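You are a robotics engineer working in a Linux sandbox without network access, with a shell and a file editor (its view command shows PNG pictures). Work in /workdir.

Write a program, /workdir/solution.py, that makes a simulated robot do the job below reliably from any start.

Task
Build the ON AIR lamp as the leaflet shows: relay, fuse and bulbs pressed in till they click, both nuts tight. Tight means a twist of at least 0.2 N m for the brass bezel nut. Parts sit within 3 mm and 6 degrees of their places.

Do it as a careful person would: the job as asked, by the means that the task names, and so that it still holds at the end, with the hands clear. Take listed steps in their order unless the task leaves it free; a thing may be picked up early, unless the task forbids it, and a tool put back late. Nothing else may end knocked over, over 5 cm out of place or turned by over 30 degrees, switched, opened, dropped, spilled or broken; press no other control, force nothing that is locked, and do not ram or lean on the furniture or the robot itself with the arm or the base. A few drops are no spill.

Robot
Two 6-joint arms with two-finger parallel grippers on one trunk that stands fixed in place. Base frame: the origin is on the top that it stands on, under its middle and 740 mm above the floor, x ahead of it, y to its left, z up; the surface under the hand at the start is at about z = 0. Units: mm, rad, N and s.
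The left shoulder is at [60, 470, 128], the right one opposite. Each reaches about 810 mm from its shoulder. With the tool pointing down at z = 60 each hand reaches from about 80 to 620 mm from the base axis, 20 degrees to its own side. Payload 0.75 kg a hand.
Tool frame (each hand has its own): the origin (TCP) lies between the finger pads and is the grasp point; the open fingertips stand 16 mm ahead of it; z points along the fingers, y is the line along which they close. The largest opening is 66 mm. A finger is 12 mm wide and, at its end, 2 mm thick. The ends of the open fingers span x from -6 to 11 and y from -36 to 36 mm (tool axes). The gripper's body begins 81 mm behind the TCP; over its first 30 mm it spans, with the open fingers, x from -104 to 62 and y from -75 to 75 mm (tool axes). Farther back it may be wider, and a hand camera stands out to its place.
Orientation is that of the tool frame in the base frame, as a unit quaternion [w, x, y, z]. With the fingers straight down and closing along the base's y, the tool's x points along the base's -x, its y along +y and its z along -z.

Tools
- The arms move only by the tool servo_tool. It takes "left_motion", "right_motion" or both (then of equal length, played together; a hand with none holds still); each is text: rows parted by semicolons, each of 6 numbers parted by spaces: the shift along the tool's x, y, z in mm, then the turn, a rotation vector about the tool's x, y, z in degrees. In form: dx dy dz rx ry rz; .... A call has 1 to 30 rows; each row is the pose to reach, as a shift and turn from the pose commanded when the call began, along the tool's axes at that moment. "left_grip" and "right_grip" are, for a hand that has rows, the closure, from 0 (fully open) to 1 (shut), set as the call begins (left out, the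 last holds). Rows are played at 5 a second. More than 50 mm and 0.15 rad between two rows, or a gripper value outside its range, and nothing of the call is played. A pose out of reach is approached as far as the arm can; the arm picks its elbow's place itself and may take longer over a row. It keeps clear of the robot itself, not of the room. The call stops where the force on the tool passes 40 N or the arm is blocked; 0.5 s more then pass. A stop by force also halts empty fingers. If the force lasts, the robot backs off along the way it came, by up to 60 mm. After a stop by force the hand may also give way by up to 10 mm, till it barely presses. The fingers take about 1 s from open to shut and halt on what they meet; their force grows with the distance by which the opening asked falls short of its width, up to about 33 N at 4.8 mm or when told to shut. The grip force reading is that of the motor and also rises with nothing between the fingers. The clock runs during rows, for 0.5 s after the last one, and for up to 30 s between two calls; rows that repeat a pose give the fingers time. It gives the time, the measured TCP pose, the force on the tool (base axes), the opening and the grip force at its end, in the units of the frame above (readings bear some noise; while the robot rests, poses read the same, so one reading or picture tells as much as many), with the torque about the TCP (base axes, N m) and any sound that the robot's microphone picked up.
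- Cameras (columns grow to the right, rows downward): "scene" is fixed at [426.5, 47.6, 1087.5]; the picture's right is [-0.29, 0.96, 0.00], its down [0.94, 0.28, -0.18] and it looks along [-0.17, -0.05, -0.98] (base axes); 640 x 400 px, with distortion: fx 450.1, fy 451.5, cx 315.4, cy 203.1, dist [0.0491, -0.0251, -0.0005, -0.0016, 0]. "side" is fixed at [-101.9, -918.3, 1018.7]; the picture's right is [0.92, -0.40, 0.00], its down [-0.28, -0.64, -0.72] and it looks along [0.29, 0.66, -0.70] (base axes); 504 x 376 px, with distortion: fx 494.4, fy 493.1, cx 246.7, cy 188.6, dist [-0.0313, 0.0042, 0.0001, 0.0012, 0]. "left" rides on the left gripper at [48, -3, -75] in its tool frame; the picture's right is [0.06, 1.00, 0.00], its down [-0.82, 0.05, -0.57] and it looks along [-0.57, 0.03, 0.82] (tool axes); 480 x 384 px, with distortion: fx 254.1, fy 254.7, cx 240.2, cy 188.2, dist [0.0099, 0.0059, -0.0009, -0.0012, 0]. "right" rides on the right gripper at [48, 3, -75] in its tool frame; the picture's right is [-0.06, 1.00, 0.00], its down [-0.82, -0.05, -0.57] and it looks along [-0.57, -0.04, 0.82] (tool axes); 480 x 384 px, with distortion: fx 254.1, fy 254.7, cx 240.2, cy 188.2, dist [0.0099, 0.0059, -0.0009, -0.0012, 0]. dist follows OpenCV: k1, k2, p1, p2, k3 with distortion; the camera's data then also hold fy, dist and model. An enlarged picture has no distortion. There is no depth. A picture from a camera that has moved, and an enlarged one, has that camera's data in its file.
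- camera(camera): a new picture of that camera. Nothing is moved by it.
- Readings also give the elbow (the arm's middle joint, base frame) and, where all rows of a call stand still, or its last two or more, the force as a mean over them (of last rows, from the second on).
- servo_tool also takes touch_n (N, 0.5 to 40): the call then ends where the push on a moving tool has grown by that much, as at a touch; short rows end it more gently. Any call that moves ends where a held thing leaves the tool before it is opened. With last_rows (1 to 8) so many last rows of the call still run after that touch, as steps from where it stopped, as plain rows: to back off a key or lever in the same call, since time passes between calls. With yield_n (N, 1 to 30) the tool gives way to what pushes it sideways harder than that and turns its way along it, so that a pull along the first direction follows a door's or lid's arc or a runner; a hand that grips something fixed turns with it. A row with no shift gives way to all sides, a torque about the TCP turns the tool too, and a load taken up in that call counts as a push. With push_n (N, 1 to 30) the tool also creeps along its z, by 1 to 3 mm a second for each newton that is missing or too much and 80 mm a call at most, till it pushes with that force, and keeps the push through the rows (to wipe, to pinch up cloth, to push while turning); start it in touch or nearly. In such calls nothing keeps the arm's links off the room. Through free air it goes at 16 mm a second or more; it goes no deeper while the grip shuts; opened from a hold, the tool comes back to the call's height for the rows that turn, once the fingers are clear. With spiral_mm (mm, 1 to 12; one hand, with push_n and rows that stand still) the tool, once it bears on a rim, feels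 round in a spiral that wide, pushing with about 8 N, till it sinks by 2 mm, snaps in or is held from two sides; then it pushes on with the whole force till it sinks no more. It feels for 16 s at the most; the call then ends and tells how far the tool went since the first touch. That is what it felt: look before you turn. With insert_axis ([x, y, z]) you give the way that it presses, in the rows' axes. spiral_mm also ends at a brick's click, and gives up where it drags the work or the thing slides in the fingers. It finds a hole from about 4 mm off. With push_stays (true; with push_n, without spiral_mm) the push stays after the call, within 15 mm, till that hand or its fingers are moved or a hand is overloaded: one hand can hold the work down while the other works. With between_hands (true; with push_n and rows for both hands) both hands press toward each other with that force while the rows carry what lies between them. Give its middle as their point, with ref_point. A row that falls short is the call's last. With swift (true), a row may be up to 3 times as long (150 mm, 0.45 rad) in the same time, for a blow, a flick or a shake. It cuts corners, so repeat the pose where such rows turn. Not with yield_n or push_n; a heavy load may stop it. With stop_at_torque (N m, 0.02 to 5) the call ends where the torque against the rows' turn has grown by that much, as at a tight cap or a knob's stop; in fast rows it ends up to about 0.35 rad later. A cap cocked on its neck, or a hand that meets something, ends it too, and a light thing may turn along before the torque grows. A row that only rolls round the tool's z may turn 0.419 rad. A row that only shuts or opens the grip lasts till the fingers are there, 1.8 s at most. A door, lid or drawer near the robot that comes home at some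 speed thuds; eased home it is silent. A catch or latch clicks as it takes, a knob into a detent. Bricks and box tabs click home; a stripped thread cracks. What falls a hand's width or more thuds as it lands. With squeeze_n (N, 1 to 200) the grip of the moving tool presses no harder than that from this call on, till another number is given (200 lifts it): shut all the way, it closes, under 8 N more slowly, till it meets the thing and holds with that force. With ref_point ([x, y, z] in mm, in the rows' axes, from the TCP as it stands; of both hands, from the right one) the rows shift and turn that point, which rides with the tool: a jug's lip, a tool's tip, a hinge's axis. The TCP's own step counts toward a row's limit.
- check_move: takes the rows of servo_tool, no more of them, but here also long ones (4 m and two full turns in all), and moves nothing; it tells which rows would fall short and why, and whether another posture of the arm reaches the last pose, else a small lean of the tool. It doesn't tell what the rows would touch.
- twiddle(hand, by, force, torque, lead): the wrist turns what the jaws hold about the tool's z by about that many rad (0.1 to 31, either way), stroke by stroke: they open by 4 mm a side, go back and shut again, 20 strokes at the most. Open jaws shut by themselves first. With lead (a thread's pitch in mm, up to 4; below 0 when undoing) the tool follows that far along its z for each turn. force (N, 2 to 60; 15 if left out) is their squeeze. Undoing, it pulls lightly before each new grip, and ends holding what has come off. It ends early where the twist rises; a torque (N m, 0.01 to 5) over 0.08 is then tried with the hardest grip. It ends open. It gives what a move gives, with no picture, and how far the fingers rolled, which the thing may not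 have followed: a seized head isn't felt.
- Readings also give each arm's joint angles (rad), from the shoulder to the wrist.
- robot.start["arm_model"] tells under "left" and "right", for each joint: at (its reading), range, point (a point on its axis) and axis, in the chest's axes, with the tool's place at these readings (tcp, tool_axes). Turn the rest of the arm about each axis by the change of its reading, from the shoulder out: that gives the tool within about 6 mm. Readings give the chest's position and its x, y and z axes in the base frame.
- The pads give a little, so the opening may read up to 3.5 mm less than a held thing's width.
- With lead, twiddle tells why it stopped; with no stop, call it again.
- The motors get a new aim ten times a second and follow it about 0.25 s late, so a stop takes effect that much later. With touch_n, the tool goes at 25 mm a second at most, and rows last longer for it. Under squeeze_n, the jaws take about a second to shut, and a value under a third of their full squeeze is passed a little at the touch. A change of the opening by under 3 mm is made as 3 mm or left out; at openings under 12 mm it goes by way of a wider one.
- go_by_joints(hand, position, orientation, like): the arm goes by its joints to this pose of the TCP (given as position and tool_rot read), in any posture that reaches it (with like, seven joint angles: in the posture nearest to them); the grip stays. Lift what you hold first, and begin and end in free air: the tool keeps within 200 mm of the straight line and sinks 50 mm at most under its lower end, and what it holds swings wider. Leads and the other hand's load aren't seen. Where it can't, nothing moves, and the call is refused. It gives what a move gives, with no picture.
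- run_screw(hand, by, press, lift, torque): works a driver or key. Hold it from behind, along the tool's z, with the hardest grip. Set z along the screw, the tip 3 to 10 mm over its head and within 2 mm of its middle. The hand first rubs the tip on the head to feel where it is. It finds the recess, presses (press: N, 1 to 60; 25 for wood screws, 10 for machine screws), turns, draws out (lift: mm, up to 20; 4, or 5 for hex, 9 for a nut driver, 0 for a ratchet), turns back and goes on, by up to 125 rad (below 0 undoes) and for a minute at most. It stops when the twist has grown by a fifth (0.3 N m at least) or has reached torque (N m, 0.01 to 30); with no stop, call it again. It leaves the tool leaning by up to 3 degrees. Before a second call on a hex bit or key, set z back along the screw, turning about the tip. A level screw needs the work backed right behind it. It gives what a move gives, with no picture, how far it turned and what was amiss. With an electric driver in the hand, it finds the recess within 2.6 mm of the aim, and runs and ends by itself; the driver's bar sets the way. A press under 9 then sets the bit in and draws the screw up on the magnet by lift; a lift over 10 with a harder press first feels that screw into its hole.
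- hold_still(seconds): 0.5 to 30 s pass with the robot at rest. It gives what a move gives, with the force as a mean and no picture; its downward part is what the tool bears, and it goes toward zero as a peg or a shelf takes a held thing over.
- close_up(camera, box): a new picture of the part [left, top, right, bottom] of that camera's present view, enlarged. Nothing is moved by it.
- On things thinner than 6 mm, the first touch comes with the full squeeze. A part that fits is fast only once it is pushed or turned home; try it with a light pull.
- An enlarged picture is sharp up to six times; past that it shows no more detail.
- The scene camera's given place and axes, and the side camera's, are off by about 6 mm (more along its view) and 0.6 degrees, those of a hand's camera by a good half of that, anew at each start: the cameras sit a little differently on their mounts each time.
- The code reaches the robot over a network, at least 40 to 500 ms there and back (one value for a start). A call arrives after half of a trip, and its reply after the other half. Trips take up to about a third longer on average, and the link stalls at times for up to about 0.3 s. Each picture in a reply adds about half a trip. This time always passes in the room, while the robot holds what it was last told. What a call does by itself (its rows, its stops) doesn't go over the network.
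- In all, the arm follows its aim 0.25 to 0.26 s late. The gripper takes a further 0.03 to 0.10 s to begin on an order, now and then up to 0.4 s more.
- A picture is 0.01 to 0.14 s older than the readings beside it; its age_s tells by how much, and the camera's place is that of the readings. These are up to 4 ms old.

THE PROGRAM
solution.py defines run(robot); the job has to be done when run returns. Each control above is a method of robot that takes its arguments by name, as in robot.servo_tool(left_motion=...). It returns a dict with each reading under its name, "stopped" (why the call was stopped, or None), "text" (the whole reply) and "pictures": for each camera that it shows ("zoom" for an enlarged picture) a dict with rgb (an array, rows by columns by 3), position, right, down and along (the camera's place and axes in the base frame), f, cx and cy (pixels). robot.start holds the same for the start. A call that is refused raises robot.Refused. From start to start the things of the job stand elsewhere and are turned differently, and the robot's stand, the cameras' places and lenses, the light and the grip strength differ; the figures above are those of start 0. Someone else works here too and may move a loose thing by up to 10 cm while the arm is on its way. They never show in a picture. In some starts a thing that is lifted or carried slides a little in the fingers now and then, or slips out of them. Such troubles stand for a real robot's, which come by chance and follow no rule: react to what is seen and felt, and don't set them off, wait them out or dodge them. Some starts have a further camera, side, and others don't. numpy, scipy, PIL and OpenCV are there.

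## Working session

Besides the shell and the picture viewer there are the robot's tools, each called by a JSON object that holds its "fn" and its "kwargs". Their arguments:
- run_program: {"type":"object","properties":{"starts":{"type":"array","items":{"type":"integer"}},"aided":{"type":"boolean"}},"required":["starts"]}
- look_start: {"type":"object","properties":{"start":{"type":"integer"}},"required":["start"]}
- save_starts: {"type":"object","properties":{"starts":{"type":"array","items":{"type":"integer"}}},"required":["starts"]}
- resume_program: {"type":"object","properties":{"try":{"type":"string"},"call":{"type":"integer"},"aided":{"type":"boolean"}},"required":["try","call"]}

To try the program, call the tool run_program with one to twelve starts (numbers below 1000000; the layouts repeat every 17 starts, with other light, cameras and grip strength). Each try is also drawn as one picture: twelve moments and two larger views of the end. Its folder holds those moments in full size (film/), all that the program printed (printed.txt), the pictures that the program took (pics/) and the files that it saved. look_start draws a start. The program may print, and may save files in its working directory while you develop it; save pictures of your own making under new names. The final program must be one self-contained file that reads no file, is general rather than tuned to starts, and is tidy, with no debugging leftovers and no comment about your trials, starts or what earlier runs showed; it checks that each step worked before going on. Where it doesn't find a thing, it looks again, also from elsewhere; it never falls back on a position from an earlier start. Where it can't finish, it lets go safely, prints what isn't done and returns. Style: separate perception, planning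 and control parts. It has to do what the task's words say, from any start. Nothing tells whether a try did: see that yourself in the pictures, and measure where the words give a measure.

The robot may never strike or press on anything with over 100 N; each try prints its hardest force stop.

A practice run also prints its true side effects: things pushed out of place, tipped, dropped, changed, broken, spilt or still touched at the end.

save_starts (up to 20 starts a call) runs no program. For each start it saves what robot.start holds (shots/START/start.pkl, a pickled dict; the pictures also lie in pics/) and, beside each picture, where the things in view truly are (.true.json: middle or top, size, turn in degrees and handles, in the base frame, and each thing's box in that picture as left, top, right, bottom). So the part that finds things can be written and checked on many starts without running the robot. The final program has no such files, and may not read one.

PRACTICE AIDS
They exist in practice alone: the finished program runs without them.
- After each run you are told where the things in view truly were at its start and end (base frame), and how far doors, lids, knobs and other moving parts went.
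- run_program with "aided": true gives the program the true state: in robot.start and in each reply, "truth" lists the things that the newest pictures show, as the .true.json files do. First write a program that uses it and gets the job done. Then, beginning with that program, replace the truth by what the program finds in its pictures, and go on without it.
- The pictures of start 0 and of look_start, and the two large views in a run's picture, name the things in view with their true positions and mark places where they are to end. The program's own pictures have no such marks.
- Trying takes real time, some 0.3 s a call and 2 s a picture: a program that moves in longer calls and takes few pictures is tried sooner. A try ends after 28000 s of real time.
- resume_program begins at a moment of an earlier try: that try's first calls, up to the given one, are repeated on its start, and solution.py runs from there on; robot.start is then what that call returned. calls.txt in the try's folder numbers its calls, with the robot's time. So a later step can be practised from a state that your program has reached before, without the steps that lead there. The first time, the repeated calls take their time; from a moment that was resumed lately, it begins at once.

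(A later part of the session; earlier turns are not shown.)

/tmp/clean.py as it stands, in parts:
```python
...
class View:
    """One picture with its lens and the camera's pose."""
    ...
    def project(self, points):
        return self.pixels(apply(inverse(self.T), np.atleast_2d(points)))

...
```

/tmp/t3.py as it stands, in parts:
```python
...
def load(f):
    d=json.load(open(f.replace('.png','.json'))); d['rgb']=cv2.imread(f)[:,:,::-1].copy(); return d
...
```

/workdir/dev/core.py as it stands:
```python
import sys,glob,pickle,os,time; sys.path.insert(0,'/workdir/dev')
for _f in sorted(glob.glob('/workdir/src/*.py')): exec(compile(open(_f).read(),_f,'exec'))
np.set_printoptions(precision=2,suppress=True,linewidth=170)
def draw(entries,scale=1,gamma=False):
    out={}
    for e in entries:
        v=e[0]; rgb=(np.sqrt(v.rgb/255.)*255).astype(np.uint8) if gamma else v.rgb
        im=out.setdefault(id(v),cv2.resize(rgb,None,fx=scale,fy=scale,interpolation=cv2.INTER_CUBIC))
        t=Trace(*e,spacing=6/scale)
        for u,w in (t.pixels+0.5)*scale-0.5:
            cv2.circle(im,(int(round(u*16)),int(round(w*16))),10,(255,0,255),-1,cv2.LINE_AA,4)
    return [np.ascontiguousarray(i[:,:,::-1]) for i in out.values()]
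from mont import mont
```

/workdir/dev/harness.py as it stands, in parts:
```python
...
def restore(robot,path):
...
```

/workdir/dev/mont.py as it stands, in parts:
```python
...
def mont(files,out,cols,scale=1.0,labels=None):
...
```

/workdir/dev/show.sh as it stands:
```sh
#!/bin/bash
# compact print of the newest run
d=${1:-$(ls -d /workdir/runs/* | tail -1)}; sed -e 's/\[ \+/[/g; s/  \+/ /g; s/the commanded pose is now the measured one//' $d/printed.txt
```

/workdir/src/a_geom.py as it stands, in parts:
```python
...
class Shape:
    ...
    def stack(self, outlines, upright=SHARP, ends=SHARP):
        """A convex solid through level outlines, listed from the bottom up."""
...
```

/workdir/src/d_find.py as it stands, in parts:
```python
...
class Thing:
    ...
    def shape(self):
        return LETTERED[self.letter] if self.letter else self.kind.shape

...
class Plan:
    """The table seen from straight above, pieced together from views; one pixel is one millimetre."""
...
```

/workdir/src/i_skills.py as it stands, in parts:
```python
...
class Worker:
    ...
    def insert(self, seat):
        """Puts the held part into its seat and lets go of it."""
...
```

```bash
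cd /workdir; cat src/d_find.py; cat src/z_dev.py; cat dev/harness.py dev/ed.py
```

```text
# ======================================================================================
# Perception, part 2: finding the board and the parts.
# ======================================================================================

class Thing:
    """The board, the base or a part at a pose in the world; a part first gets a seat, then it is fitted there."""

    def __init__(self, kind, T, letter=None):
        self.kind, self.T, self.letter = kind, T, letter
        self.seat, self.fitted, self.failures, self.tried = None, kind is BASE, 0, []

    def __str__(self):
        return f"{self.kind.name} {self.letter}" if self.letter else self.kind.name

    @property
    def shape(self):
        return LETTERED[self.letter] if self.letter else self.kind.shape

    @property
    def middle(self):
        return self.T[:3, 3] + self.kind.middle * self.T[:3, 2]

    def at(self, T):
        return Thing(self.kind, T, self.letter)

    def displacement(self, motion):
        """The farthest that a motion takes any corner."""
        corners = apply(self.T, self.shape.corners[0])
        return np.linalg.norm(apply(motion, corners) - corners, axis=1).max()


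def entries(view, camera, things, screens=()):
    """The layout for fit_edges of some things in one view; they hide each other, and screens hide them."""
    to_camera = inverse(camera)
    placed = [(thing.shape, to_camera @ thing.T) for thing in list(things) + list(screens)]
    return [(view, shape, T, placed[:k] + placed[k + 1:]) for k, (shape, T) in enumerate(placed[:len(things)])]


def find_board(view, things):
    """The world's pose in the robot's base frame, roughly, from a whole picture of the fixed camera."""
    maps, best = view.edge_maps(1.0), (-1.0, None)
    middle = view.on_level([view.size / 2], MAT_TOP)[0]
    for yaw in range(-12, 13, 2):
        guess = shift(300, np.clip(middle[1], -80, 80)) @ turn(z=yaw) @ shift(-40, 0, 0)
        for reach in (80, 8):
            traces = [Trace(*entry, spacing=3) for entry in entries(view, inverse(guess) @ view.given, things)]
            slide, score = best_slide(traces, maps, reach, 2 if reach > 8 else 1)
            pixel = view.project(guess[:3, 3] + 20 * UP)
            guess = shift(*(view.on_level(pixel + slide, 20) - view.on_level(pixel, 20))[0]) @ guess
        best = max(best, (score, guess), key=lambda pair: pair[0])
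    return best[1]


def fit_camera(views, camera, things, screens, spread, reaches, pivot=None):
    """The camera's pose that lays these things on the pictures' edges, and the fit."""
    pivot = camera if pivot is None else shift(*pivot)

    def placed(x):
        return moved(pivot, x) @ inverse(pivot) @ camera
    fit = fit_edges(lambda x: [entry for view in views for entry in entries(view, placed(x), things, screens)],
                    spread, reaches, spacing=6)
    return placed(fit.x), fit


def locate_hand_camera(view, doubt, things, screens):
    """Fits the pose of a hand's camera, starting from view.T, which is that far off (mm, degrees)."""
    reach, camera = 3 * np.hypot(doubt[0] / 200, np.radians(doubt[1])) * view.focal[0], view.T
    spread = np.repeat([2 * doubt[0] + 1, 2 * doubt[1] + 0.3], 3)
    if reach < 5:
        return fit_camera([view], camera, things, screens(camera), spread, (5, 3, 2, 2))
    maps, starts = view.edge_maps(2.0), []
    for roll in np.arange(-2, 3) * doubt[1] if doubt[1] > 0.7 else [0]:
        rolled = camera @ turn(z=roll)
        traces = [Trace(*entry, spacing=6) for entry in entries(view, rolled, things, screens(rolled))]
        slide, score = best_slide(traces, maps, min(reach, 60), 2)
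        starts.append((score, rolled @ turn(*np.degrees([slide[1], -slide[0]] / view.focal), 0)))
    starts.sort(key=lambda pair: -pair[0])
    return max((fit_camera([view], start, things, screens(start), spread, (12, 9, 7, 5, 4, 3, 2, 2))
                for _, start in starts[:2]), key=lambda found: found[1].support)


def tile_boxes(view, points, zoom):
    """Boxes of the picture whose enlargements together show these points."""
    pixels, size = view.project(points), view.size / zoom
    pixels, boxes = pixels[view.contains(pixels, 2)], []
    while len(pixels):
        corner = pixels[pixels[:, 1].argmin()]
        options = [np.clip(corner - size * (share, 0.08), 0, view.size - size) for share in np.arange(0.08, 1, 0.12)]
        covers = [(np.abs(pixels - option - size / 2) < size * 0.44).all(1) | (pixels == corner).all(1)
                  for option in options]
        best = int(np.argmax([cover.sum() for cover in covers]))
        boxes.append(np.r_[options[best], options[best] + size])
        pixels = pixels[~covers[best]]
    return boxes


class Plan:
    """The table seen from straight above, pieced together from views; one pixel is one millimetre."""

    def __init__(self, views, low, high, z=18.0):
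        self.views, self.low, self.z = views, np.array(low, float), z
        grid = np.stack(np.meshgrid(np.arange(low[0], high[0]), np.arange(low[1], high[1]), [z], indexing="ij"), -1)
        points, shape = grid.reshape(-1, 3), grid.shape[:2]
        self.rgb, self.source = np.zeros(shape + (3,), np.uint8), np.full(shape, -1)
        inset = np.zeros(shape)
        for k, view in enumerate(views):
            pixels = view.project(points).reshape(shape + (2,))
            depth = np.minimum(pixels, view.size - 1 - pixels).min(-1)
            better = depth > inset
            self.rgb[better] = view.sample(pixels, view.rgb)[better]
            self.source[better], inset[better] = k, depth[better]
        self.level = float(np.median(self.rgb[self.source >= 0][:, 1])) if (self.source >= 0).any() else 1.0

    def spots(self, kind):
        """Places that have a kind's colour, the likeliest first, each with the view that shows it."""
        found = []
        for colour in kind.colours:
            mask = cv2.morphologyEx(coloured(self.rgb, colour, self.level).astype(np.uint8), cv2.MORPH_CLOSE,
                                    np.ones((1, 1) if colour == "white" else (4, 4), np.uint8))
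            if kind in (NUT, LENS):
                mask = without_holes(mask, 900 if kind is LENS else 90)
            depth = cv2.GaussianBlur(cv2.distanceTransform(mask, cv2.DIST_L2, 5), (0, 0), 1.5)
            least, most = {LENS: (10, 60), NUT: (2.2 if colour == "brass" else 9, 14)}.get(kind, (3.5, 1e4))
            merit = depth if colour != "white" else depth / 20
            if kind is BULB:
                bright = np.sqrt(self.rgb.min(2).astype(np.float32))
                merit = cv2.GaussianBlur(bright, (0, 0), 4) - 0.5 * cv2.GaussianBlur(bright, (0, 0), 12)
            peaks = (merit >= cv2.dilate(merit, np.ones((15, 15)))) & (depth > least) & (depth < most)
            found += [(merit[i, j], np.r_[self.low + (i, j), self.z], self.views[self.source[i, j]])
                      for i, j in np.argwhere(peaks)]
        return [spot[1:] for spot in sorted(found, key=lambda spot: -spot[0])]


def without_holes(mask, largest):
    count, labels, stats, _ = cv2.connectedComponentsWithStats(1 - mask, connectivity=4)
    return mask | (stats[:, cv2.CC_STAT_AREA] < largest)[labels].astype(np.uint8)


def coloured(rgb, colour, level):
    """Which pixels have this colour; level is the brightness of the ground in that picture."""
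    r, g, b = np.moveaxis(rgb.astype(np.float32) + 3, -1, 0)
    return {"red": lambda: (r > 2.1 * g) & (r > 2.0 * b) & (g < 1.45 * b),
            "orange": lambda: ((r > 1.22 * g) | (r > 250)) & (g > 1.3 * b) & (g < 2.7 * b) & (r > 1.7 * b),
            "brass": lambda: (r > 0.9 * g) & (r < 1.65 * g) & (g > 1.4 * b),
            "teal": lambda: (g > 1.4 * r) & (b > 1.55 * r) & (b < 1.4 * g),
            "blue": lambda: (b > 1.6 * r) & (b > 1.3 * g),
            "white": lambda: np.minimum(np.minimum(r, g), 1.1 * b) > min(1.5 * level, 215)}[colour]()


def find_heaps(view):
    """The cloth that lies about on the table, as convex heaps."""
    mask = cv2.morphologyEx(coloured(view.rgb, "teal", view.level).astype(np.uint8), cv2.MORPH_OPEN, np.ones((3, 3)))
    mask, heaps = cv2.morphologyEx(mask, cv2.MORPH_CLOSE, np.ones((7, 7))), []
    for contour in cv2.findContours(mask, cv2.RETR_EXTERNAL, cv2.CHAIN_APPROX_SIMPLE)[0]:
        if cv2.contourArea(contour) > 300:
            low, high = (view.on_level(cv2.convexHull(contour)[:, 0], z) for z in (0.0, 55.0))
            middle = (high.min(0) + high.max(0)) / 2
            if not ground(middle) and (np.abs(middle[:2]) < (350, 750)).all():
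                heaps.append(Shape().solid(np.vstack([low, high, middle + 0.65 * (high - middle) + 35 * UP])))
    return heaps


def colour_share(thing, view, screens=()):
    """How much of a part's body shows its colour in this view."""
    corners = thing.shape.corners[-1]
    middle = corners.mean(0)
    inside = np.vstack([middle + share * (corners - middle) for share in (0.5, 0.65, 0.8)])
    points = apply(thing.T, inside)
    pixels = view.project(points)
    keep = view.contains(pixels)
    for screen in screens:
        to_screen = inverse(screen.T)
        keep &= ~screen.shape.hides(apply(to_screen, view.T[:3, 3]), apply(to_screen, points))
    if keep.sum() < 4:
        return 0.0
    rgb = view.sample(pixels[keep][None], view.rgb)[0]
    return float(np.any([coloured(rgb, colour, view.level) for colour in thing.kind.colours], 0).mean())


def near(things, point, distance=70.0):
    """The things that may reach to within about this distance of a point."""
    return [thing for thing in things
            if thing.shape.clearance(apply(inverse(thing.T), [point]))[0] < distance]


def fit_thing(thing, views, screens, doubt, slide=False, axes=np.eye(3)):
    """The part as the views show it. doubt is how far off it may be: mm, mm in height and degrees,
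    or six such figures along and about the given axes."""
    doubt = np.array(doubt if len(doubt) == 6 else [doubt[0], *doubt, doubt[2], doubt[2]], float)
    pivot = thing.T @ shift(z=thing.kind.middle)
    distance = np.linalg.norm(pivot[:3, 3] - views[0].T[:3, 3])
    scale = views[0].focal[0] / distance

    def placed(x):
        return thing.at(moved(pivot, np.r_[axes @ x[:3], axes @ x[3:]]) @ shift(z=-thing.kind.middle))

    def layout(x):
        return [entries(view, view.T, [placed(x)], view.screens + screens)[0] for view in views]
    start = np.zeros(6)
    if slide:
        view = views[0]
        offset, _ = best_slide([Trace(*layout(start)[0])], view.edge_maps(min(0.7 * scale, 2.5)),
                               2 * doubt[0] * scale, 1 + (scale > 2))
        start[:3] = (view.T[:3, 3] + distance * view.rays(view.project(pivot[:3, 3]) + offset)[0] - pivot[:3, 3]) @ axes
    last = max(2.0, 0.7 * scale)
    reaches = np.geomspace(max(min(doubt[0] + 0.12 * doubt[4], 4.0) * scale, 1.5 * last), last, 6)
    fit = fit_edges(layout, doubt, reaches, start, max(2.5, scale))
    return placed(fit.x), fit


def read_letter(lens, view):
    """The lens with its letter, turned so that the letter's top points along its x; and how well that matches."""
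    steps = np.arange(-FACE_HALF, FACE_HALF + 0.1, 1.0)
    face = np.stack(np.meshgrid(steps, steps, [LETTER_TOP], indexing="ij"), -1).reshape(-1, 3)
    options = []
    for quarter in range(4):
        T = lens.T @ turn(z=90 * quarter)
        white = view.sample(view.project(apply(T, face))[None], view.rgb)[0][:, 1].astype(float)
        for letter, mask in LETTER_MASKS.items():
            print_ = cv2.blur(mask.astype(np.float32), (25, 25))[::FACE_SCALE, ::FACE_SCALE].ravel()
            options.append((float(np.corrcoef(white + 1e-6 * print_, print_)[0, 1]), Thing(LENS, T, letter)))
    match, lens = max(options, key=lambda option: option[0])
    return lens, match


def rest_poses(kind, point, others):
    """How a part may lie near a point: (turns, height of its middle, how likely)."""
    rests = [(rest, level + height, odds) for level in {ground(point), ground(point, others)}
             for rest, height, odds in kind.rests]
    slopes = [np.eye(4)]
    outward = np.asarray(point[:2]) - MAT_CENTRE
    for k in np.flatnonzero(np.abs(np.abs(outward) - MAT_HALF) < 25):
        slopes.append(turn(*np.cross(UP, np.eye(3)[k]) * np.sign(outward[k]) * (14 if kind is LENS else 25)))
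    for slope, (rest, height, odds) in itertools.product(slopes, rests):
        if slope is not slopes[0]:
            height += MAT_TOP / 2 - ground(point)
        upright = abs(rest[2, 2]) > 0.99
        yaws = np.arange(0, max(kind.period, 1) if upright else 360, 12.0)
        yield [slope @ turn(z=yaw) @ rest for yaw in yaws], height, odds


def judge(thing, fit, view, screens):
    """How well a fitted part agrees with a view, from 0 to 1."""
    if any(other.shape.clearance(apply(inverse(other.T), [thing.middle]))[0] < 2 for other in screens):
        return 0.0
    share = colour_share(thing, view, view.screens + screens) if thing.kind.colours else 1.0
    return fit.support * min(share / (0.35 if thing.kind is LENS else 0.75), 1) * fit.count / (fit.count + 8)


def recognise(kind, point, view, others):
    """The part of this kind that best explains a coloured spot, and a score from 0 to 1."""
    screens, ray = near(others, point), view.project(point)
    scale = view.focal[0] / np.linalg.norm(point - view.T[:3, 3])
    maps, best = view.edge_maps(min(0.9 * scale, 2.5)), (None, 0.0)
    for turns, height, odds in rest_poses(kind, point, screens):
        middle, options = view.on_level(ray, height)[0], []
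        for T in turns:
            thing = Thing(kind, shift(*middle) @ T @ shift(z=-kind.middle))
            trace = Trace(*entries(view, view.T, [thing], view.screens)[0], spacing=max(2.5, scale))
            if len(trace) > 10:
                slide, score = best_slide([trace], maps, (9 if kind is LENS else 6) * scale, 1 + (scale > 2))
                options.append((score, thing.at(shift(*(view.on_level(ray + slide, height)[0] - middle)) @ thing.T)))
        peaks = [option for k, option in enumerate(options)
                 if option[0] >= max(options[k - 1][0], options[(k + 1) % len(options)][0])]
        for _, start in sorted(peaks, key=lambda option: -option[0])[:4]:
            thing, fit = fit_thing(start, [view], screens, (2.0, 2.5, 12.0))
            match = 1.0
            if kind is LENS:
                thing, match = read_letter(thing, view)
                thing, fit = fit_thing(thing, [view], screens, (1.5, 2.5, 8.0))
                thing, match = read_letter(thing, view)
            score = judge(thing, fit, view, screens) * min(match / 0.8, 1) * odds
            if score > best[1]:
                best = (thing, score)
    return best


def find_parts(plan, known, unlikely, least=0.5):
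    """The parts in a plan that are missing among the known things; unlikely tells which places to pass over."""
    found, wanted = [], {kind: kind.count - sum(thing.kind is kind for thing in known) for kind in PARTS}
    for kind in PARTS:
        options, tried = [], []
        for point, view in plan.spots(kind):
            if sum(score > least + 0.12 for _, score in options) >= wanted[kind] or len(tried) > 24:
                break
            taken = [thing for thing in known + found + [thing for thing, score in options if score > least]
                     if thing.kind in PARTS or thing.kind is GRID and not thing.fitted and kind.colours[-1] == "white"]
            if any(np.linalg.norm(point - other) < 6 for other in tried) or any(
                    thing.shape.hides(apply(inverse(thing.T), view.T[:3, 3]),
                                      apply(inverse(thing.T), view.on_level(view.project(point), -5)))[0]
                    for thing in taken):
                continue
            tried.append(point)
            thing, score = recognise(kind, point, view, known + found)
            if thing and not unlikely(thing.middle):
                options.append((thing, score))
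            if DEBUG: print("   spot", kind.name, point.round(), round(score, 2))  # DEV
        chosen = []
        for thing, score in sorted(options, key=lambda option: -option[1]):
            if score > least and len(chosen) < wanted[kind] and not any(
                    np.linalg.norm(thing.middle - other.middle) < 12 or thing.letter and thing.letter == other.letter
                    for other in chosen + found + [other for other in known if other.kind.colours]):
                thing.score = score  # DEV
                chosen.append(thing)
        found += chosen
    return found


def still_there(part, tiles, screens):
    """Whether the fixed camera's pictures show a loose part where it was."""
    view = min(tiles, key=lambda tile: np.abs(tile.project(part.middle)[0] / tile.size - 0.5).max())
    found, fit = fit_thing(part, [view], screens, (1.0, 1.0, 4.0))
    return judge(found, fit, view, screens) > 0.6


def has_left(thing, view, screens):
    """Whether a close view shows clearly that a loose thing is no longer where it was."""
    def layout(x):
        return entries(view, view.T, [thing.at(shift(*x) @ thing.T)], screens)
    points = Trace(*layout(np.zeros(3))[0]).points
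    if len(points) < (25 if thing.kind in PARTS else 60):
        return False
    scale = view.focal[0] / np.median(np.linalg.norm(apply(thing.T, points) - view.T[:3, 3], axis=1))
    fit = fit_edges(layout, (3.0, 3.0, 3.0), np.maximum(scale * np.array([5, 4, 3, 2.5]), 3))
    return fit.support < (0.62 if thing.kind is GRID else 0.34) and not (
        thing.kind.colours and colour_share(thing, view, screens) > 0.15)


def measure_loose(part, views, screens):
    """A loose part as close views show it, and a score from 0 to 1."""
    spread = 10.0 if part.kind in PARTS else 2.0
    starts = [fit_thing(part, [view], screens, (4.0, 4.0, 0.7 * spread), slide=True)[0] for view in views]
    if part.kind in PARTS:
        starts += [recognise(part.kind, part.middle, view, screens)[0] for view in views]
    options = []
    for start in [part] + [start for start in starts if start and start.letter == part.letter]:
        for doubt in ((3.0, 3.0, spread), (1.5, 1.5, 0.6 * spread)):
            start, fit = fit_thing(start, views, screens, doubt)
        options.append((start, np.mean([judge(start, fit, view, screens) for view in views])))
    return max(options, key=lambda option: option[1])


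def measure_held(part, tool, view):
    """A held part as the hand's camera shows it, and a score. It may have slid or swung between the pads."""
    found, fit = fit_thing(part, [view], [], (0.6, 0.6, 0.6, 0.7, 1.5, 0.7), axes=tool[:3, :3])
    best, pads = (found, fit.support), tool @ shift(PAD_MIDDLE, 0, 10)
    for swing in (0, 20, -20, 40, -40) if fit.support < 0.72 else ():
        start = part.at(pads @ turn(y=swing) @ inverse(pads) @ part.T)
        start = fit_thing(start, [view], [], (4.0, 1.0, 4.0, 1.5, 12.0, 1.5), True, tool[:3, :3])[0]
        found, fit = fit_thing(start, [view], [], (1.0, 0.6, 1.0, 1.0, 3.0, 1.0), axes=tool[:3, :3])
        gripped = part.shape.clearance(apply(inverse(found.T) @ tool, [(PAD_MIDDLE, 0, z) for z in (0, 8, 15)])).min()
        score = fit.support * fit.count / (fit.count + 4) - 0.2 - 0.002 * abs(swing)
        if score > best[1] and gripped < 3:
            best = (found, score)
    return best


def measure_seated(part, views, screens, entry):
    """A part that stands in its seat, fully home or higher, as views show it; and a score from 0 to 1."""
    play, tilt = (0.4, 2.0) if part.kind in PINS + (NUT,) else (0.8, 3.0 if part.kind is LENS else 0.7)
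    options = []
    for height in np.arange(0, min(entry, 14), 2.5):
        start = part.at(shift(z=height) @ part.T)
        found, fit = fit_thing(start, views, screens, (play, play, 1.5, tilt, tilt, tilt))
        if np.linalg.norm((found.T - part.T)[:2, 3]) < 2.5:
            options.append((found, fit.support * fit.count / (fit.count + 4)))
    return max(options, key=lambda option: option[1] - 0.01 * (option[0].T - part.T)[2, 3], default=(part, 0.0))


def measure_frame(thing, view, screens, wide):
    """The base or the fitted grid as one close view shows it, and the fit; it may have slid on its level."""
    options = [fit_thing(thing, [view], screens, (0.6, 0.6, 0.05, 0.02, 0.02, 0.2))]
    for yaw in (0, 2.5, -2.5) if wide else ():
        start, _ = fit_thing(thing.at(thing.T @ turn(z=yaw)), [view], screens, (7.0, 7.0, 0.05, 0.02, 0.02, 1.5), True)
        start = thing.at(level(start.T @ inverse(thing.T)) @ thing.T)
        options.append(fit_thing(start, [view], screens, (1.5, 1.5, 0.05, 0.02, 0.02, 0.6)))
    return max(options, key=lambda option: option[1].support + 0.06 * (option is options[0]))


def find_frame(thing, whole, tiles, screens):
    """The base, the grid or the bezel, looked for where it was and then all around; and the fit's support."""
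    def refined(start):
        shown = [view for view in tiles if view.contains(view.project(apply(start.T, start.shape.corners[0]))).any()]
        return fit_thing(start, shown or [whole], screens, (4.0, 4.0, 2.0))
    found, fit = refined(thing)
    if fit.support < 0.8:
        maps, starts = whole.edge_maps(1.0), []
        scale = whole.focal[0] / np.linalg.norm(thing.middle - whole.T[:3, 3])
        for yaw in np.arange(-45, 46, 1.5):
            start = thing.at(shift(*thing.T[:3, 3]) @ turn(z=heading(thing.T[:3, 0]) + yaw))
            slide, score = best_slide([Trace(*entries(whole, whole.T, [start])[0], spacing=3)], maps, 130 * scale, 1)
            pixel, z = whole.project(start.middle), start.middle[2]
            starts.append((score, start.at(shift(*(whole.on_level(pixel + slide, z)[0] - start.middle)) @ start.T)))
        starts = [start for _, start in sorted(starts, key=lambda pair: -pair[0])[:3]]
        starts += [start.at(start.T @ turn(z=180)) for start in starts if start.kind.period > 180]
        found, fit = max([(found, fit)] + [refined(start) for start in starts], key=lambda pair: pair[1].support)
    return found, fit.support
DEBUG = False  # DEV
DEVSTATE = dict(n=0, save=True)  # DEV
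def dev_note(*a):  # DEV
    print("     ", *[np.round(x, 2) if isinstance(x, (float, np.ndarray)) else x for x in a])  # DEV
def dev_things(bench):  # DEV
    print("   survey:", " ".join(f"{t.letter or t.kind.name[:2]}{t.middle[:2].round().astype(int)}".replace(" ", ",") for t in bench.things[1:] if not t.fitted))  # DEV
def dev_look(bench, arm, view, camera, fit):  # DEV
    e = difference(camera @ inverse(arm.calibration.seat()), arm.tool)  # DEV
    DEVSTATE["look"] = "cal %.1f/%.2f(%.2f,%d)" % (np.linalg.norm(e[:3]), np.linalg.norm(e[3:]), fit.support, fit.count)  # DEV
    if len(arm.calibration.sightings) < 8: print("      ", DEVSTATE["look"], end="")  # DEV
def dev_plan(part, leg):  # DEV
    take, put, last = leg  # DEV
    print(f"   plan {part}: {take.arm.name} lean {take.hold.lean}{'B' if put.tool[2, 0] < 0 else 'A'} w{take.hold.width} gap {take.gap} G{to_vector(inverse(take.hold.G))[:3].round(1)} cost {take.cost:.1f}+{take.hold.cost:.1f}+{put.cost:.1f}", "" if last else f"stopover {put.T[:3, 3].round()}")  # DEV
def dev_fit(label, before, found, score, views, screens, axes=np.eye(4)):  # DEV
    d = axes[:3, :3].T @ (found.middle - before.middle); r = axes[:3, :3].T @ (np.degrees(np.cross(before.T[:3, 2], found.T[:3, 2])) if not found.kind.period else difference(found.T, before.T)[3:])  # DEV
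    DEVSTATE["n"] += 1  # DEV
    print(f"      #{DEVSTATE['n']} {label} {found} score {score:.2f} moved {d.round(1)} {r.round(1)} {DEVSTATE.get('look')}".replace("  ", " "))  # DEV
    ims = []  # DEV
    if score > 0.72: return  # DEV
    import pickle, copy; vs = [copy.copy(v) for v in views]  # DEV
    for v in vs: v.tone = None; v._maps = {}; v.screens = [(t.shape.corners, t.T) for t in v.screens]  # DEV
    pickle.dump((label, found.kind.name, found.letter, before.T, found.T, vs, axes), open(f"fit{DEVSTATE['n']:03d}.pkl", "wb"))  # DEV
    for v in views:  # DEV
        big = found.kind not in PARTS; k = 1.2 if big else 3  # DEV
        im = cv2.resize(v.rgb, None, fx=k, fy=k, interpolation=cv2.INTER_CUBIC)[:, :, ::-1].copy()  # DEV
        for u, w in (Trace(*entries(v, v.T, [found], v.screens + screens)[0], spacing=3).pixels + 0.5) * k - 0.5:  # DEV
            cv2.circle(im, (int(round(u * 16)), int(round(w * 16))), 12, (255, 0, 255), -1, cv2.LINE_AA, 4)  # DEV
        if not big:  # DEV
            u, w = np.clip(v.project(found.middle)[0], 0, v.size).astype(int) * k  # DEV
            im = cv2.copyMakeBorder(im, 240, 240, 240, 240, 0)[w:w + 480, u:u + 480]  # DEV
        ims.append(im)  # DEV
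    for j, im in enumerate(ims): cv2.imwrite(f"fit{DEVSTATE['n']:03d}{'abcd'[j]}.jpg", im)  # DEV
def dev_checkpoint(job):  # DEV
    n = getattr(job.rig.robot, "n", None)  # DEV
    if isinstance(n, int):  # DEV
        import pickle  # DEV
        pickle.dump(dict(n=n, arms=job.rig.arms, clicks=job.rig.clicks, scene=job.bench.scene, stale=job.stale, wclicks={sum(STEPS, []).index(s): c for s, c in job.worker.clicks.items()}, arm=job.worker.arm and job.worker.arm.name, misses=job.bench.misses, heaps=[h.corners[0] for h in job.bench.heaps], alarms=job.bench.alarms, things=[(t.kind.name, t.T, t.letter, t.fitted, t.failures, t.seat and sum(STEPS, []).index(t.seat)) for t in job.bench.things], seats=[[STEPS[k].index(s) for s in step] for k, step in enumerate(job.open_seats)]), open(f"ck{n:04d}.pkl", "wb"))  # DEV
        print("ck", n, end=" ")  # DEV
from core import *
import core
KINDS={k.name:k for k in (BOARD,BASE,GRID,BEZEL,BULB,FUSE,RELAY,NUT,LENS)}
class Counter:
    def __init__(s,robot,n=0): s._r=robot; s.n=n; s.start=robot.start; s.Refused=robot.Refused; s.truth=None
    def __getattr__(s,name):
        f=getattr(s._r,name)
        def g(**k):
            s.n+=1; r=f(**k)
            if r.get('truth'): s.truth=r['truth']['things'] if isinstance(r['truth'],dict) else r['truth']
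            return r
        return g
def restore(robot,path):
    C=pickle.load(open(glob.glob('/workdir/runs/'+path)[0],'rb'))
    rig=Rig.__new__(Rig); rig.robot=Counter(robot,C['n']); rig.arms=C['arms']; rig.clicks=C['clicks']; rig.reply={'time_s':0}
    job=Job.__new__(Job); job.rig=rig; job.bench=b=Bench(rig); job.worker=Worker(b); job.stale=C['stale']
    b.scene=C['scene']; b.misses=C['misses']; b.heaps=[Shape().solid(h) for h in C.get('heaps',[])]; b.alarms=C.get('alarms',[]); b.things=[]
    ALL=sum(STEPS,[]); job.worker.clicks={ALL[k]:c for k,c in C['wclicks'].items()}; job.worker.arm=next((a for a in rig.arms if a.name==C['arm']),None)
    for k,T,l,f,n,se in C['things']:
        t=Thing(KINDS[k],T,l); t.fitted=f; t.failures=n; t.seat=None if se is None else ALL[se]; b.things.append(t)
    job.open_seats=[[STEPS[k][i] for i in s] for k,s in enumerate(C['seats'])]
    return job
def whole(robot):
    go(Job(Counter(robot)))
class Enough(Exception): pass
def go(job,limit=float(os.environ.get('L',0)) or None,nsteps=None):
    t=time.time(); sys.stdout.reconfigure(line_buffering=True)
    if nsteps: job.open_seats=job.open_seats[:nsteps]
    ck=core.dev_checkpoint
    def check(j):
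        if os.path.exists('/workdir/STOP'): raise Enough
        ck(j)
    core.dev_checkpoint=check
    try: job.run()
    except Enough: print('cut short')
    print('real %.0f cpu %.0f'%(time.time()-t,time.process_time())); print(' '*4000)

def pad():
    print('.\n'*1500)
def sub(f,a,b):
    f='/workdir/src/'+f; s=open(f).read(); assert s.count(a)==1,(f,a,s.count(a)); open(f,'w').write(s.replace(a,b))
def cut(f,a,b,new):
    """replace from a up to (not including) b"""
    f='/workdir/src/'+f; s=open(f).read(); assert s.count(a)==1,(f,a,s.count(a)); i=s.index(a); j=len(s) if b is None else s.index(b,i+1)
    open(f,'w').write(s[:i]+new+s[j:])
```

```bash
cd /workdir; for s in 0 8; do echo == $s; bash dev/show.sh runs/032_start$s | grep -vE "^\s*$" | grep -E "SEAT|plan|Setback|survey|ck " | tail -22 | cut -c1-260; done; ls runs/032_start0 | head -50; cat /tmp/t7.py
```

```text
== 0
Setback: the bulb cannot be taken where it lies.
ck 394 frame base 0.68 [-0.3 -0.21 0.91 0.01 0.77 0.01]
 survey: gr[110,,,0] be[203,,,0] O[,,,3,-286] I[110,292] R[-107,,189] A[,-3,353] N[,-96,-116] nu[,111,-377] nu[,232,-267] bu[,187,-233]
SEAT bulb [0. -120.] t=852
Setback: the bulb cannot be taken where it lies.
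ck 406 frame base 0.67 [-0.3 -0.21 0.9 0.02 0.78 0.01]
 survey: gr[110,,,0] be[203,,,0] O[,,,3,-286] I[110,292] R[-107,,189] A[,-3,353] N[,-96,-116] nu[,111,-377] nu[,232,-267] bu[,187,-233]
SEAT bulb [0. -120.] t=865
Setback: the bulb cannot be taken where it lies.
ck 418 frame base 0.67 [-0.3 -0.22 0.89 -0. 0.78 0.01]
 survey: gr[110,,,0] be[203,,,0] O[,,,3,-286] I[110,292] R[-107,,189] A[,-3,353] N[,-96,-116] nu[,111,-377] nu[,232,-267] bu[,187,-233]
SEAT bulb [0. -120.] t=879
Setback: the bulb cannot be taken where it lies.
ck 430 frame base 0.67 [-0.37 -0.23 0.71 -0.15 0.88 0.03]
 survey: gr[110,,,0] be[203,,,0] O[,,,3,-286] I[110,292] R[-107,,189] A[,-3,353] N[,-96,-116] nu[,111,-377] nu[,232,-267] bu[,187,-233]
SEAT bulb [0. -120.] t=893
Setback: the bulb cannot be taken where it lies.
ck 442 frame base 0.67 [-0.29 -0.21 0.96 0.05 0.78 0. ]
 survey: gr[110,,,0] be[203,,,0] O[,,,3,-286] I[110,292] R[-107,,189] A[,-3,353] N[,-96,-116] nu[,111,-377] nu[,232,-267] bu[,187,-233]
SEAT bulb [0. -120.] t=907
Setback: the bulb cannot be taken where it lies.
ck 454 Not done: bulb, grid, lens A, lens N, lens I, lens O, lens R, bezel, nut, nut.
== 8
Setback: the fuse cannot be taken where it lies.
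ck 141 frame base 0.95 [-0.97 -0.18 2.71 0.21 2.35 -0. ]
 survey: gr[102,,,9] be[203,,,0] O[,-93,-324] A[-39,270] I[,46,253] N[,,23,-409] R[-15,340] fu[,206,-234] nu[,129,-212] nu[,144,-274] bu[191,430] bu[,82,431] bu[,,79,-196] bu[,191,-286] bu[108,371]
SEAT fuse [-14. 24.] t=297
Setback: the fuse cannot be taken where it lies.
ck 151 frame base 0.96 [-0.98 -0.19 2.7 0.17 2.35 0. ]
 survey: gr[102,,,9] be[203,,,0] O[,-93,-324] A[-39,270] I[,46,253] N[,,23,-409] R[-15,340] fu[,206,-234] nu[,129,-212] nu[,144,-274] bu[191,430] bu[,82,431] bu[,,79,-196] bu[,191,-286] bu[108,371]
SEAT fuse [-14. 24.] t=305
Setback: the fuse cannot be taken where it lies.
ck 161 frame base 0.95 [-0.97 -0.19 2.71 0.2 2.33 0. ]
 survey: gr[102,,,9] be[203,,,0] O[,-93,-324] A[-39,270] I[,46,253] N[,,23,-409] R[-15,340] fu[,206,-234] nu[,129,-212] nu[,144,-274] bu[191,430] bu[,82,431] bu[,,79,-196] bu[,191,-286] bu[108,371]
SEAT fuse [-14. 24.] t=313
Setback: the fuse cannot be taken where it lies.
ck 171 frame base 0.95 [-0.97 -0.19 2.7 0.19 2.33 0. ]
 survey: gr[102,,,9] be[203,,,0] O[,-93,-324] A[-39,270] I[,46,253] N[,,23,-409] R[-15,340] fu[,206,-234] nu[,129,-212] nu[,144,-274] bu[191,430] bu[,82,431] bu[,,79,-196] bu[,191,-286] bu[108,371]
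SEAT fuse [-14. 24.] t=322
Setback: the fuse cannot be taken where it lies.
ck 181 frame base 0.96 [-0.98 -0.19 2.7 0.19 2.36 0. ]
 survey: gr[102,,,9] be[203,,,0] O[,-93,-324] A[-39,270] I[,46,253] N[,,23,-409] R[-15,340] fu[,206,-234] nu[,129,-212] nu[,144,-274] bu[191,430] bu[,82,431] bu[,,79,-196] bu[,191,-286] bu[108,371]
SEAT fuse [-14. 24.] t=332
Setback: the fuse cannot be taken where it lies.
ck 191 Not done: fuse, bulb, bulb, bulb, bulb, bulb, grid, lens A, lens N, lens I, lens O, lens R, bezel, nut, nut.
calls.txt
ck0068.pkl
ck0133.pkl
ck0171.pkl
ck0217.pkl
ck0257.pkl
ck0269.pkl
ck0338.pkl
ck0378.pkl
ck0381.pkl
ck0394.pkl
ck0406.pkl
ck0418.pkl
ck0430.pkl
ck0442.pkl
ck0454.pkl
film
film.png
fit001.pkl
fit001a.jpg
fit001b.jpg
fit002.pkl
fit002a.jpg
fit008.pkl
fit008a.jpg
fit011.pkl
fit011a.jpg
fit013.pkl
fit013a.jpg
fit023.pkl
fit023a.jpg
fit038.pkl
fit038a.jpg
pics
printed.txt
solution.py
import sys; sys.path.insert(0,'/workdir/dev')
from harness import *
class R: start=None; Refused=Exception
job=restore(R,'029_start7/ck0274.pkl')
b=job.bench; w=job.worker; seat=STEPS[0][0]
part=b.loose(seat)[0]
take,put,last=w.plan(part,seat)
arm=take.arm
print('take',to_vector(take.tool),np.degrees(arm.joints(take.tool)))
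print('put',to_vector(put.tool),np.degrees(arm.joints(put.tool)))
held=part.at(inverse(take.hold.G))
sp=b.space(part)
arm.q=sp.raised(arm,along(UP,18,take.tool),27)[0]; arm.width=20.9
q=sp.raised(arm,put.tool,26)[0]
print(np.degrees(arm.q),np.degrees(q))
for z in (110,150,200,260):
    print(z,[np.degrees(x) for x in sp.raised(arm,arm.tool,z-arm.tool[2,3])],[np.degrees(x) for x in sp.raised(arm,arm.calibration.tool(q),z-arm.calibration.tool(q)[2,3])])
print(sp.way(arm,q,held))
print('base',arm.calibration.base, arm.shoulder)
for m in (20,10,4,1): print(m,sp.free(arm.tool,20.9,held,m),sp.free(arm.calibration.tool(q),20.9,held,m))
start, goal = arm.tool, arm.calibration.tool(q)
for z in (110,150,200,260):
    stops=[arm.q]+sp.raised(arm,start,max(z-start[2,3],0))+sp.raised(arm,goal,max(z-goal[2,3],0))+[q]
    print('z',z)
    for a,bb in zip(stops,stops[1:]):
        for T in poses_between(arm,a,bb):
            c=[room.clearance(shape,at,20) for shape,at in [(fingers(21).shape,T),(PALM,T),(held.shape,T@held.T)] for room in (GROUND,sp.room)]
            if min(c)<12: print(T[:3,3],np.round(c,1), np.linalg.norm(difference(T,goal)[:3]), np.linalg.norm(difference(T,start)[:3]))
```

```bash
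cd /workdir; ls runs/032_start8 runs/032_start8/film runs/032_start8/pics | head -90 | tr '\n' ' '; ls runs/*.png | tail; cat dev/mont.py
```

```text
runs/032_start8: calls.txt ck0069.pkl ck0126.pkl ck0129.pkl ck0141.pkl ck0151.pkl ck0161.pkl ck0171.pkl ck0181.pkl ck0191.pkl film film.png pics printed.txt solution.py  runs/032_start8/film: 00_0s.png 01_13s.png 02_49s.png 03_68s.png 04_97s.png 05_126s.png 06_149s.png 07_185s.png 08_229s.png 09_275s.png 10_313s.png 11_341s.png  runs/032_start8/pics: 000_left.json 000_left.png 000_right.json 000_right.png 000_scene.json 000_scene.png 000_side.json 000_side.png 007_scene.json 007_scene.png 008_zoom.json 008_zoom.png 009_zoom.json 009_zoom.png 010_zoom.json 010_zoom.png 011_zoom.json 011_zoom.png 012_zoom.json 012_zoom.png 013_zoom.json 013_zoom.png 014_zoom.json 014_zoom.png 015_zoom.json 015_zoom.png 019_left.json 019_left.png 023_left.json 023_left.png 028_left.json 028_left.png 032_left.json 032_left.png 036_left.json 036_left.png 040_left.json 040_left.png 044_left.json 044_left.png 049_left.json 049_left.png 056_right.json 056_right.png 060_right.json 060_right.png 065_right.json 065_right.png 069_right.json 069_right.png 073_right.json 073_right.png 077_right.json 077_right.png 080_right.json 080_right.png 086_right.json 086_right.png import sys,cv2,numpy as np
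def mont(files,out,cols,scale=1.0,labels=None):
    ims=[cv2.imread(f) if isinstance(f,str) else f for f in files]
    ims=[cv2.resize(i,None,fx=scale,fy=scale,interpolation=cv2.INTER_AREA if scale<1 else cv2.INTER_CUBIC) for i in ims]
    h=max(i.shape[0] for i in ims); w=max(i.shape[1] for i in ims)
    rows=(len(ims)+cols-1)//cols
    M=np.zeros((rows*h,cols*w,3),np.uint8)
    for k,i in enumerate(ims):
        r,c=divmod(k,cols); M[r*h:r*h+i.shape[0],c*w:c*w+i.shape[1]]=i
        if labels: cv2.putText(M,str(labels[k]),(c*w+4,r*h+16),0,0.5,(0,255,255),1)
    cv2.imwrite(out,M)
if __name__=='__main__':
    out=sys.argv[1]; cols=int(sys.argv[2]); sc=float(sys.argv[3]); fs=sys.argv[4:]
    import os
    mont(fs,out,cols,sc,[os.path.basename(f)[:-4] for f in fs])ls: cannot access 'runs/*.png': No such file or directory
```

```bash
cd /workdir; cat > /tmp/crop.py <<'E'
import sys; sys.path.insert(0,'/workdir/dev')
from harness import *
from mont import mont
class R: start=None; Refused=Exception
def crop(run,ck,pt,half=70,k=4):
    job=restore(R,f'{run}/{ck}'); out=[]
    n=int(ck[2:6]); best=None
    for f in sorted(glob.glob(f'/workdir/runs/{run}/pics/*_zoom.json')):
        if int(os.path.basename(f).split('_')[0])>n+2: continue
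        d=json.load(open(f)); d['rgb']=cv2.imread(f[:-5]+'.png')[:,:,::-1].copy()
        v=View(d,job.bench.scene); p=v.project(np.array([*pt,18.]))[0]
        m=np.minimum(p,v.size-p).min()
        if m>30: best=(v,p)
    v,p=best
    pl=Plan([v],np.array(pt)-half,np.array(pt)+half)
    g=np.stack(np.meshgrid(np.arange(pt[0]+half,pt[0]-half,-1/k),np.arange(pt[1]+half,pt[1]-half,-1/k),[18.],indexing='ij'),-1)
    pix=v.project(g.reshape(-1,3)).reshape(g.shape[:2]+(2,)).astype(np.float32)
    return cv2.remap(v.rgb,pix[...,0],pix[...,1],cv2.INTER_CUBIC)[:,:,::-1]
if __name__=='__main__':
    mont([crop('032_start0','ck0394.pkl',(187,-233)),crop('032_start8','ck0141.pkl',(206,-234)),crop('032_start5',sorted(os.path.basename(f) for f in glob.glob('/workdir/runs/032_start5/ck*'))[-1],(244,-269))],'/tmp/m.png',3,0.8)
E
python /tmp/crop.py
```

```text
Traceback (most recent call last):
  File "/tmp/crop.py", line 20, in <module>
    mont([crop('032_start0','ck0394.pkl',(187,-233)),crop('032_start8','ck0141.pkl',(206,-234)),crop('032_start5',sorted(os.path.basename(f) for f in glob.glob('/workdir/runs/032_start5/ck*'))[-1],(244,-269))],'/tmp/m.png',3,0.8)
          ~~~~^^^^^^^^^^^^^^^^^^^^^^^^^^^^^^^^^^^^^^
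  File "/tmp/crop.py", line 10, in crop
    d=json.load(open(f)); d['rgb']=cv2.imread(f[:-5]+'.png')[:,:,::-1].copy()
      ^^^^
NameError: name 'json' is not defined. Did you forget to import 'json'?
```

View /tmp/m.png

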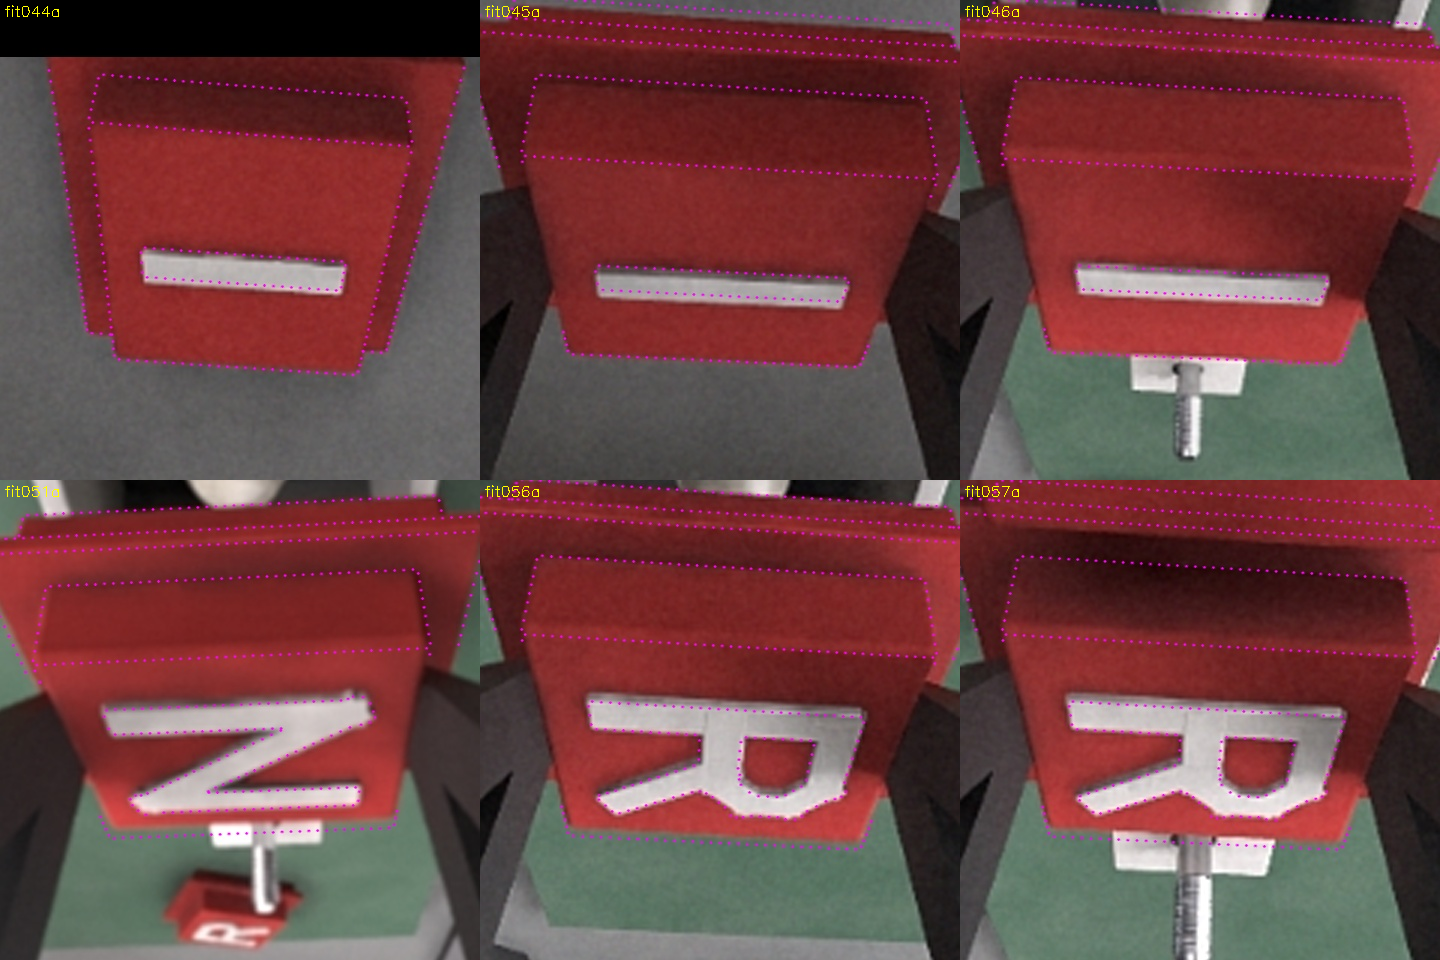

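```bash
cd /workdir; sed -i 's/^from mont import mont/from mont import mont\nimport json/' /tmp/crop.py; python /tmp/crop.py && echo ok
```

```text
Traceback (most recent call last):
  File "/tmp/crop.py", line 21, in <module>
    mont([crop('032_start0','ck0394.pkl',(187,-233)),crop('032_start8','ck0141.pkl',(206,-234)),crop('032_start5',sorted(os.path.basename(f) for f in glob.glob('/workdir/runs/032_start5/ck*'))[-1],(244,-269))],'/tmp/m.png',3,0.8)
                                                     ~~~~^^^^^^^^^^^^^^^^^^^^^^^^^^^^^^^^^^^^^^
  File "/tmp/crop.py", line 15, in crop
    v,p=best
    ^^^
TypeError: cannot unpack non-iterable NoneType object
```

```bash
cd /workdir; sed -i 's/if m>30: best=(v,p)/if m>0 and (best is None or m>best[2]-8): best=(v,p,m)/; s/v,p=best/v,p,_=best/' /tmp/crop.py; python /tmp/crop.py && echo ok
```

```text
ok
```

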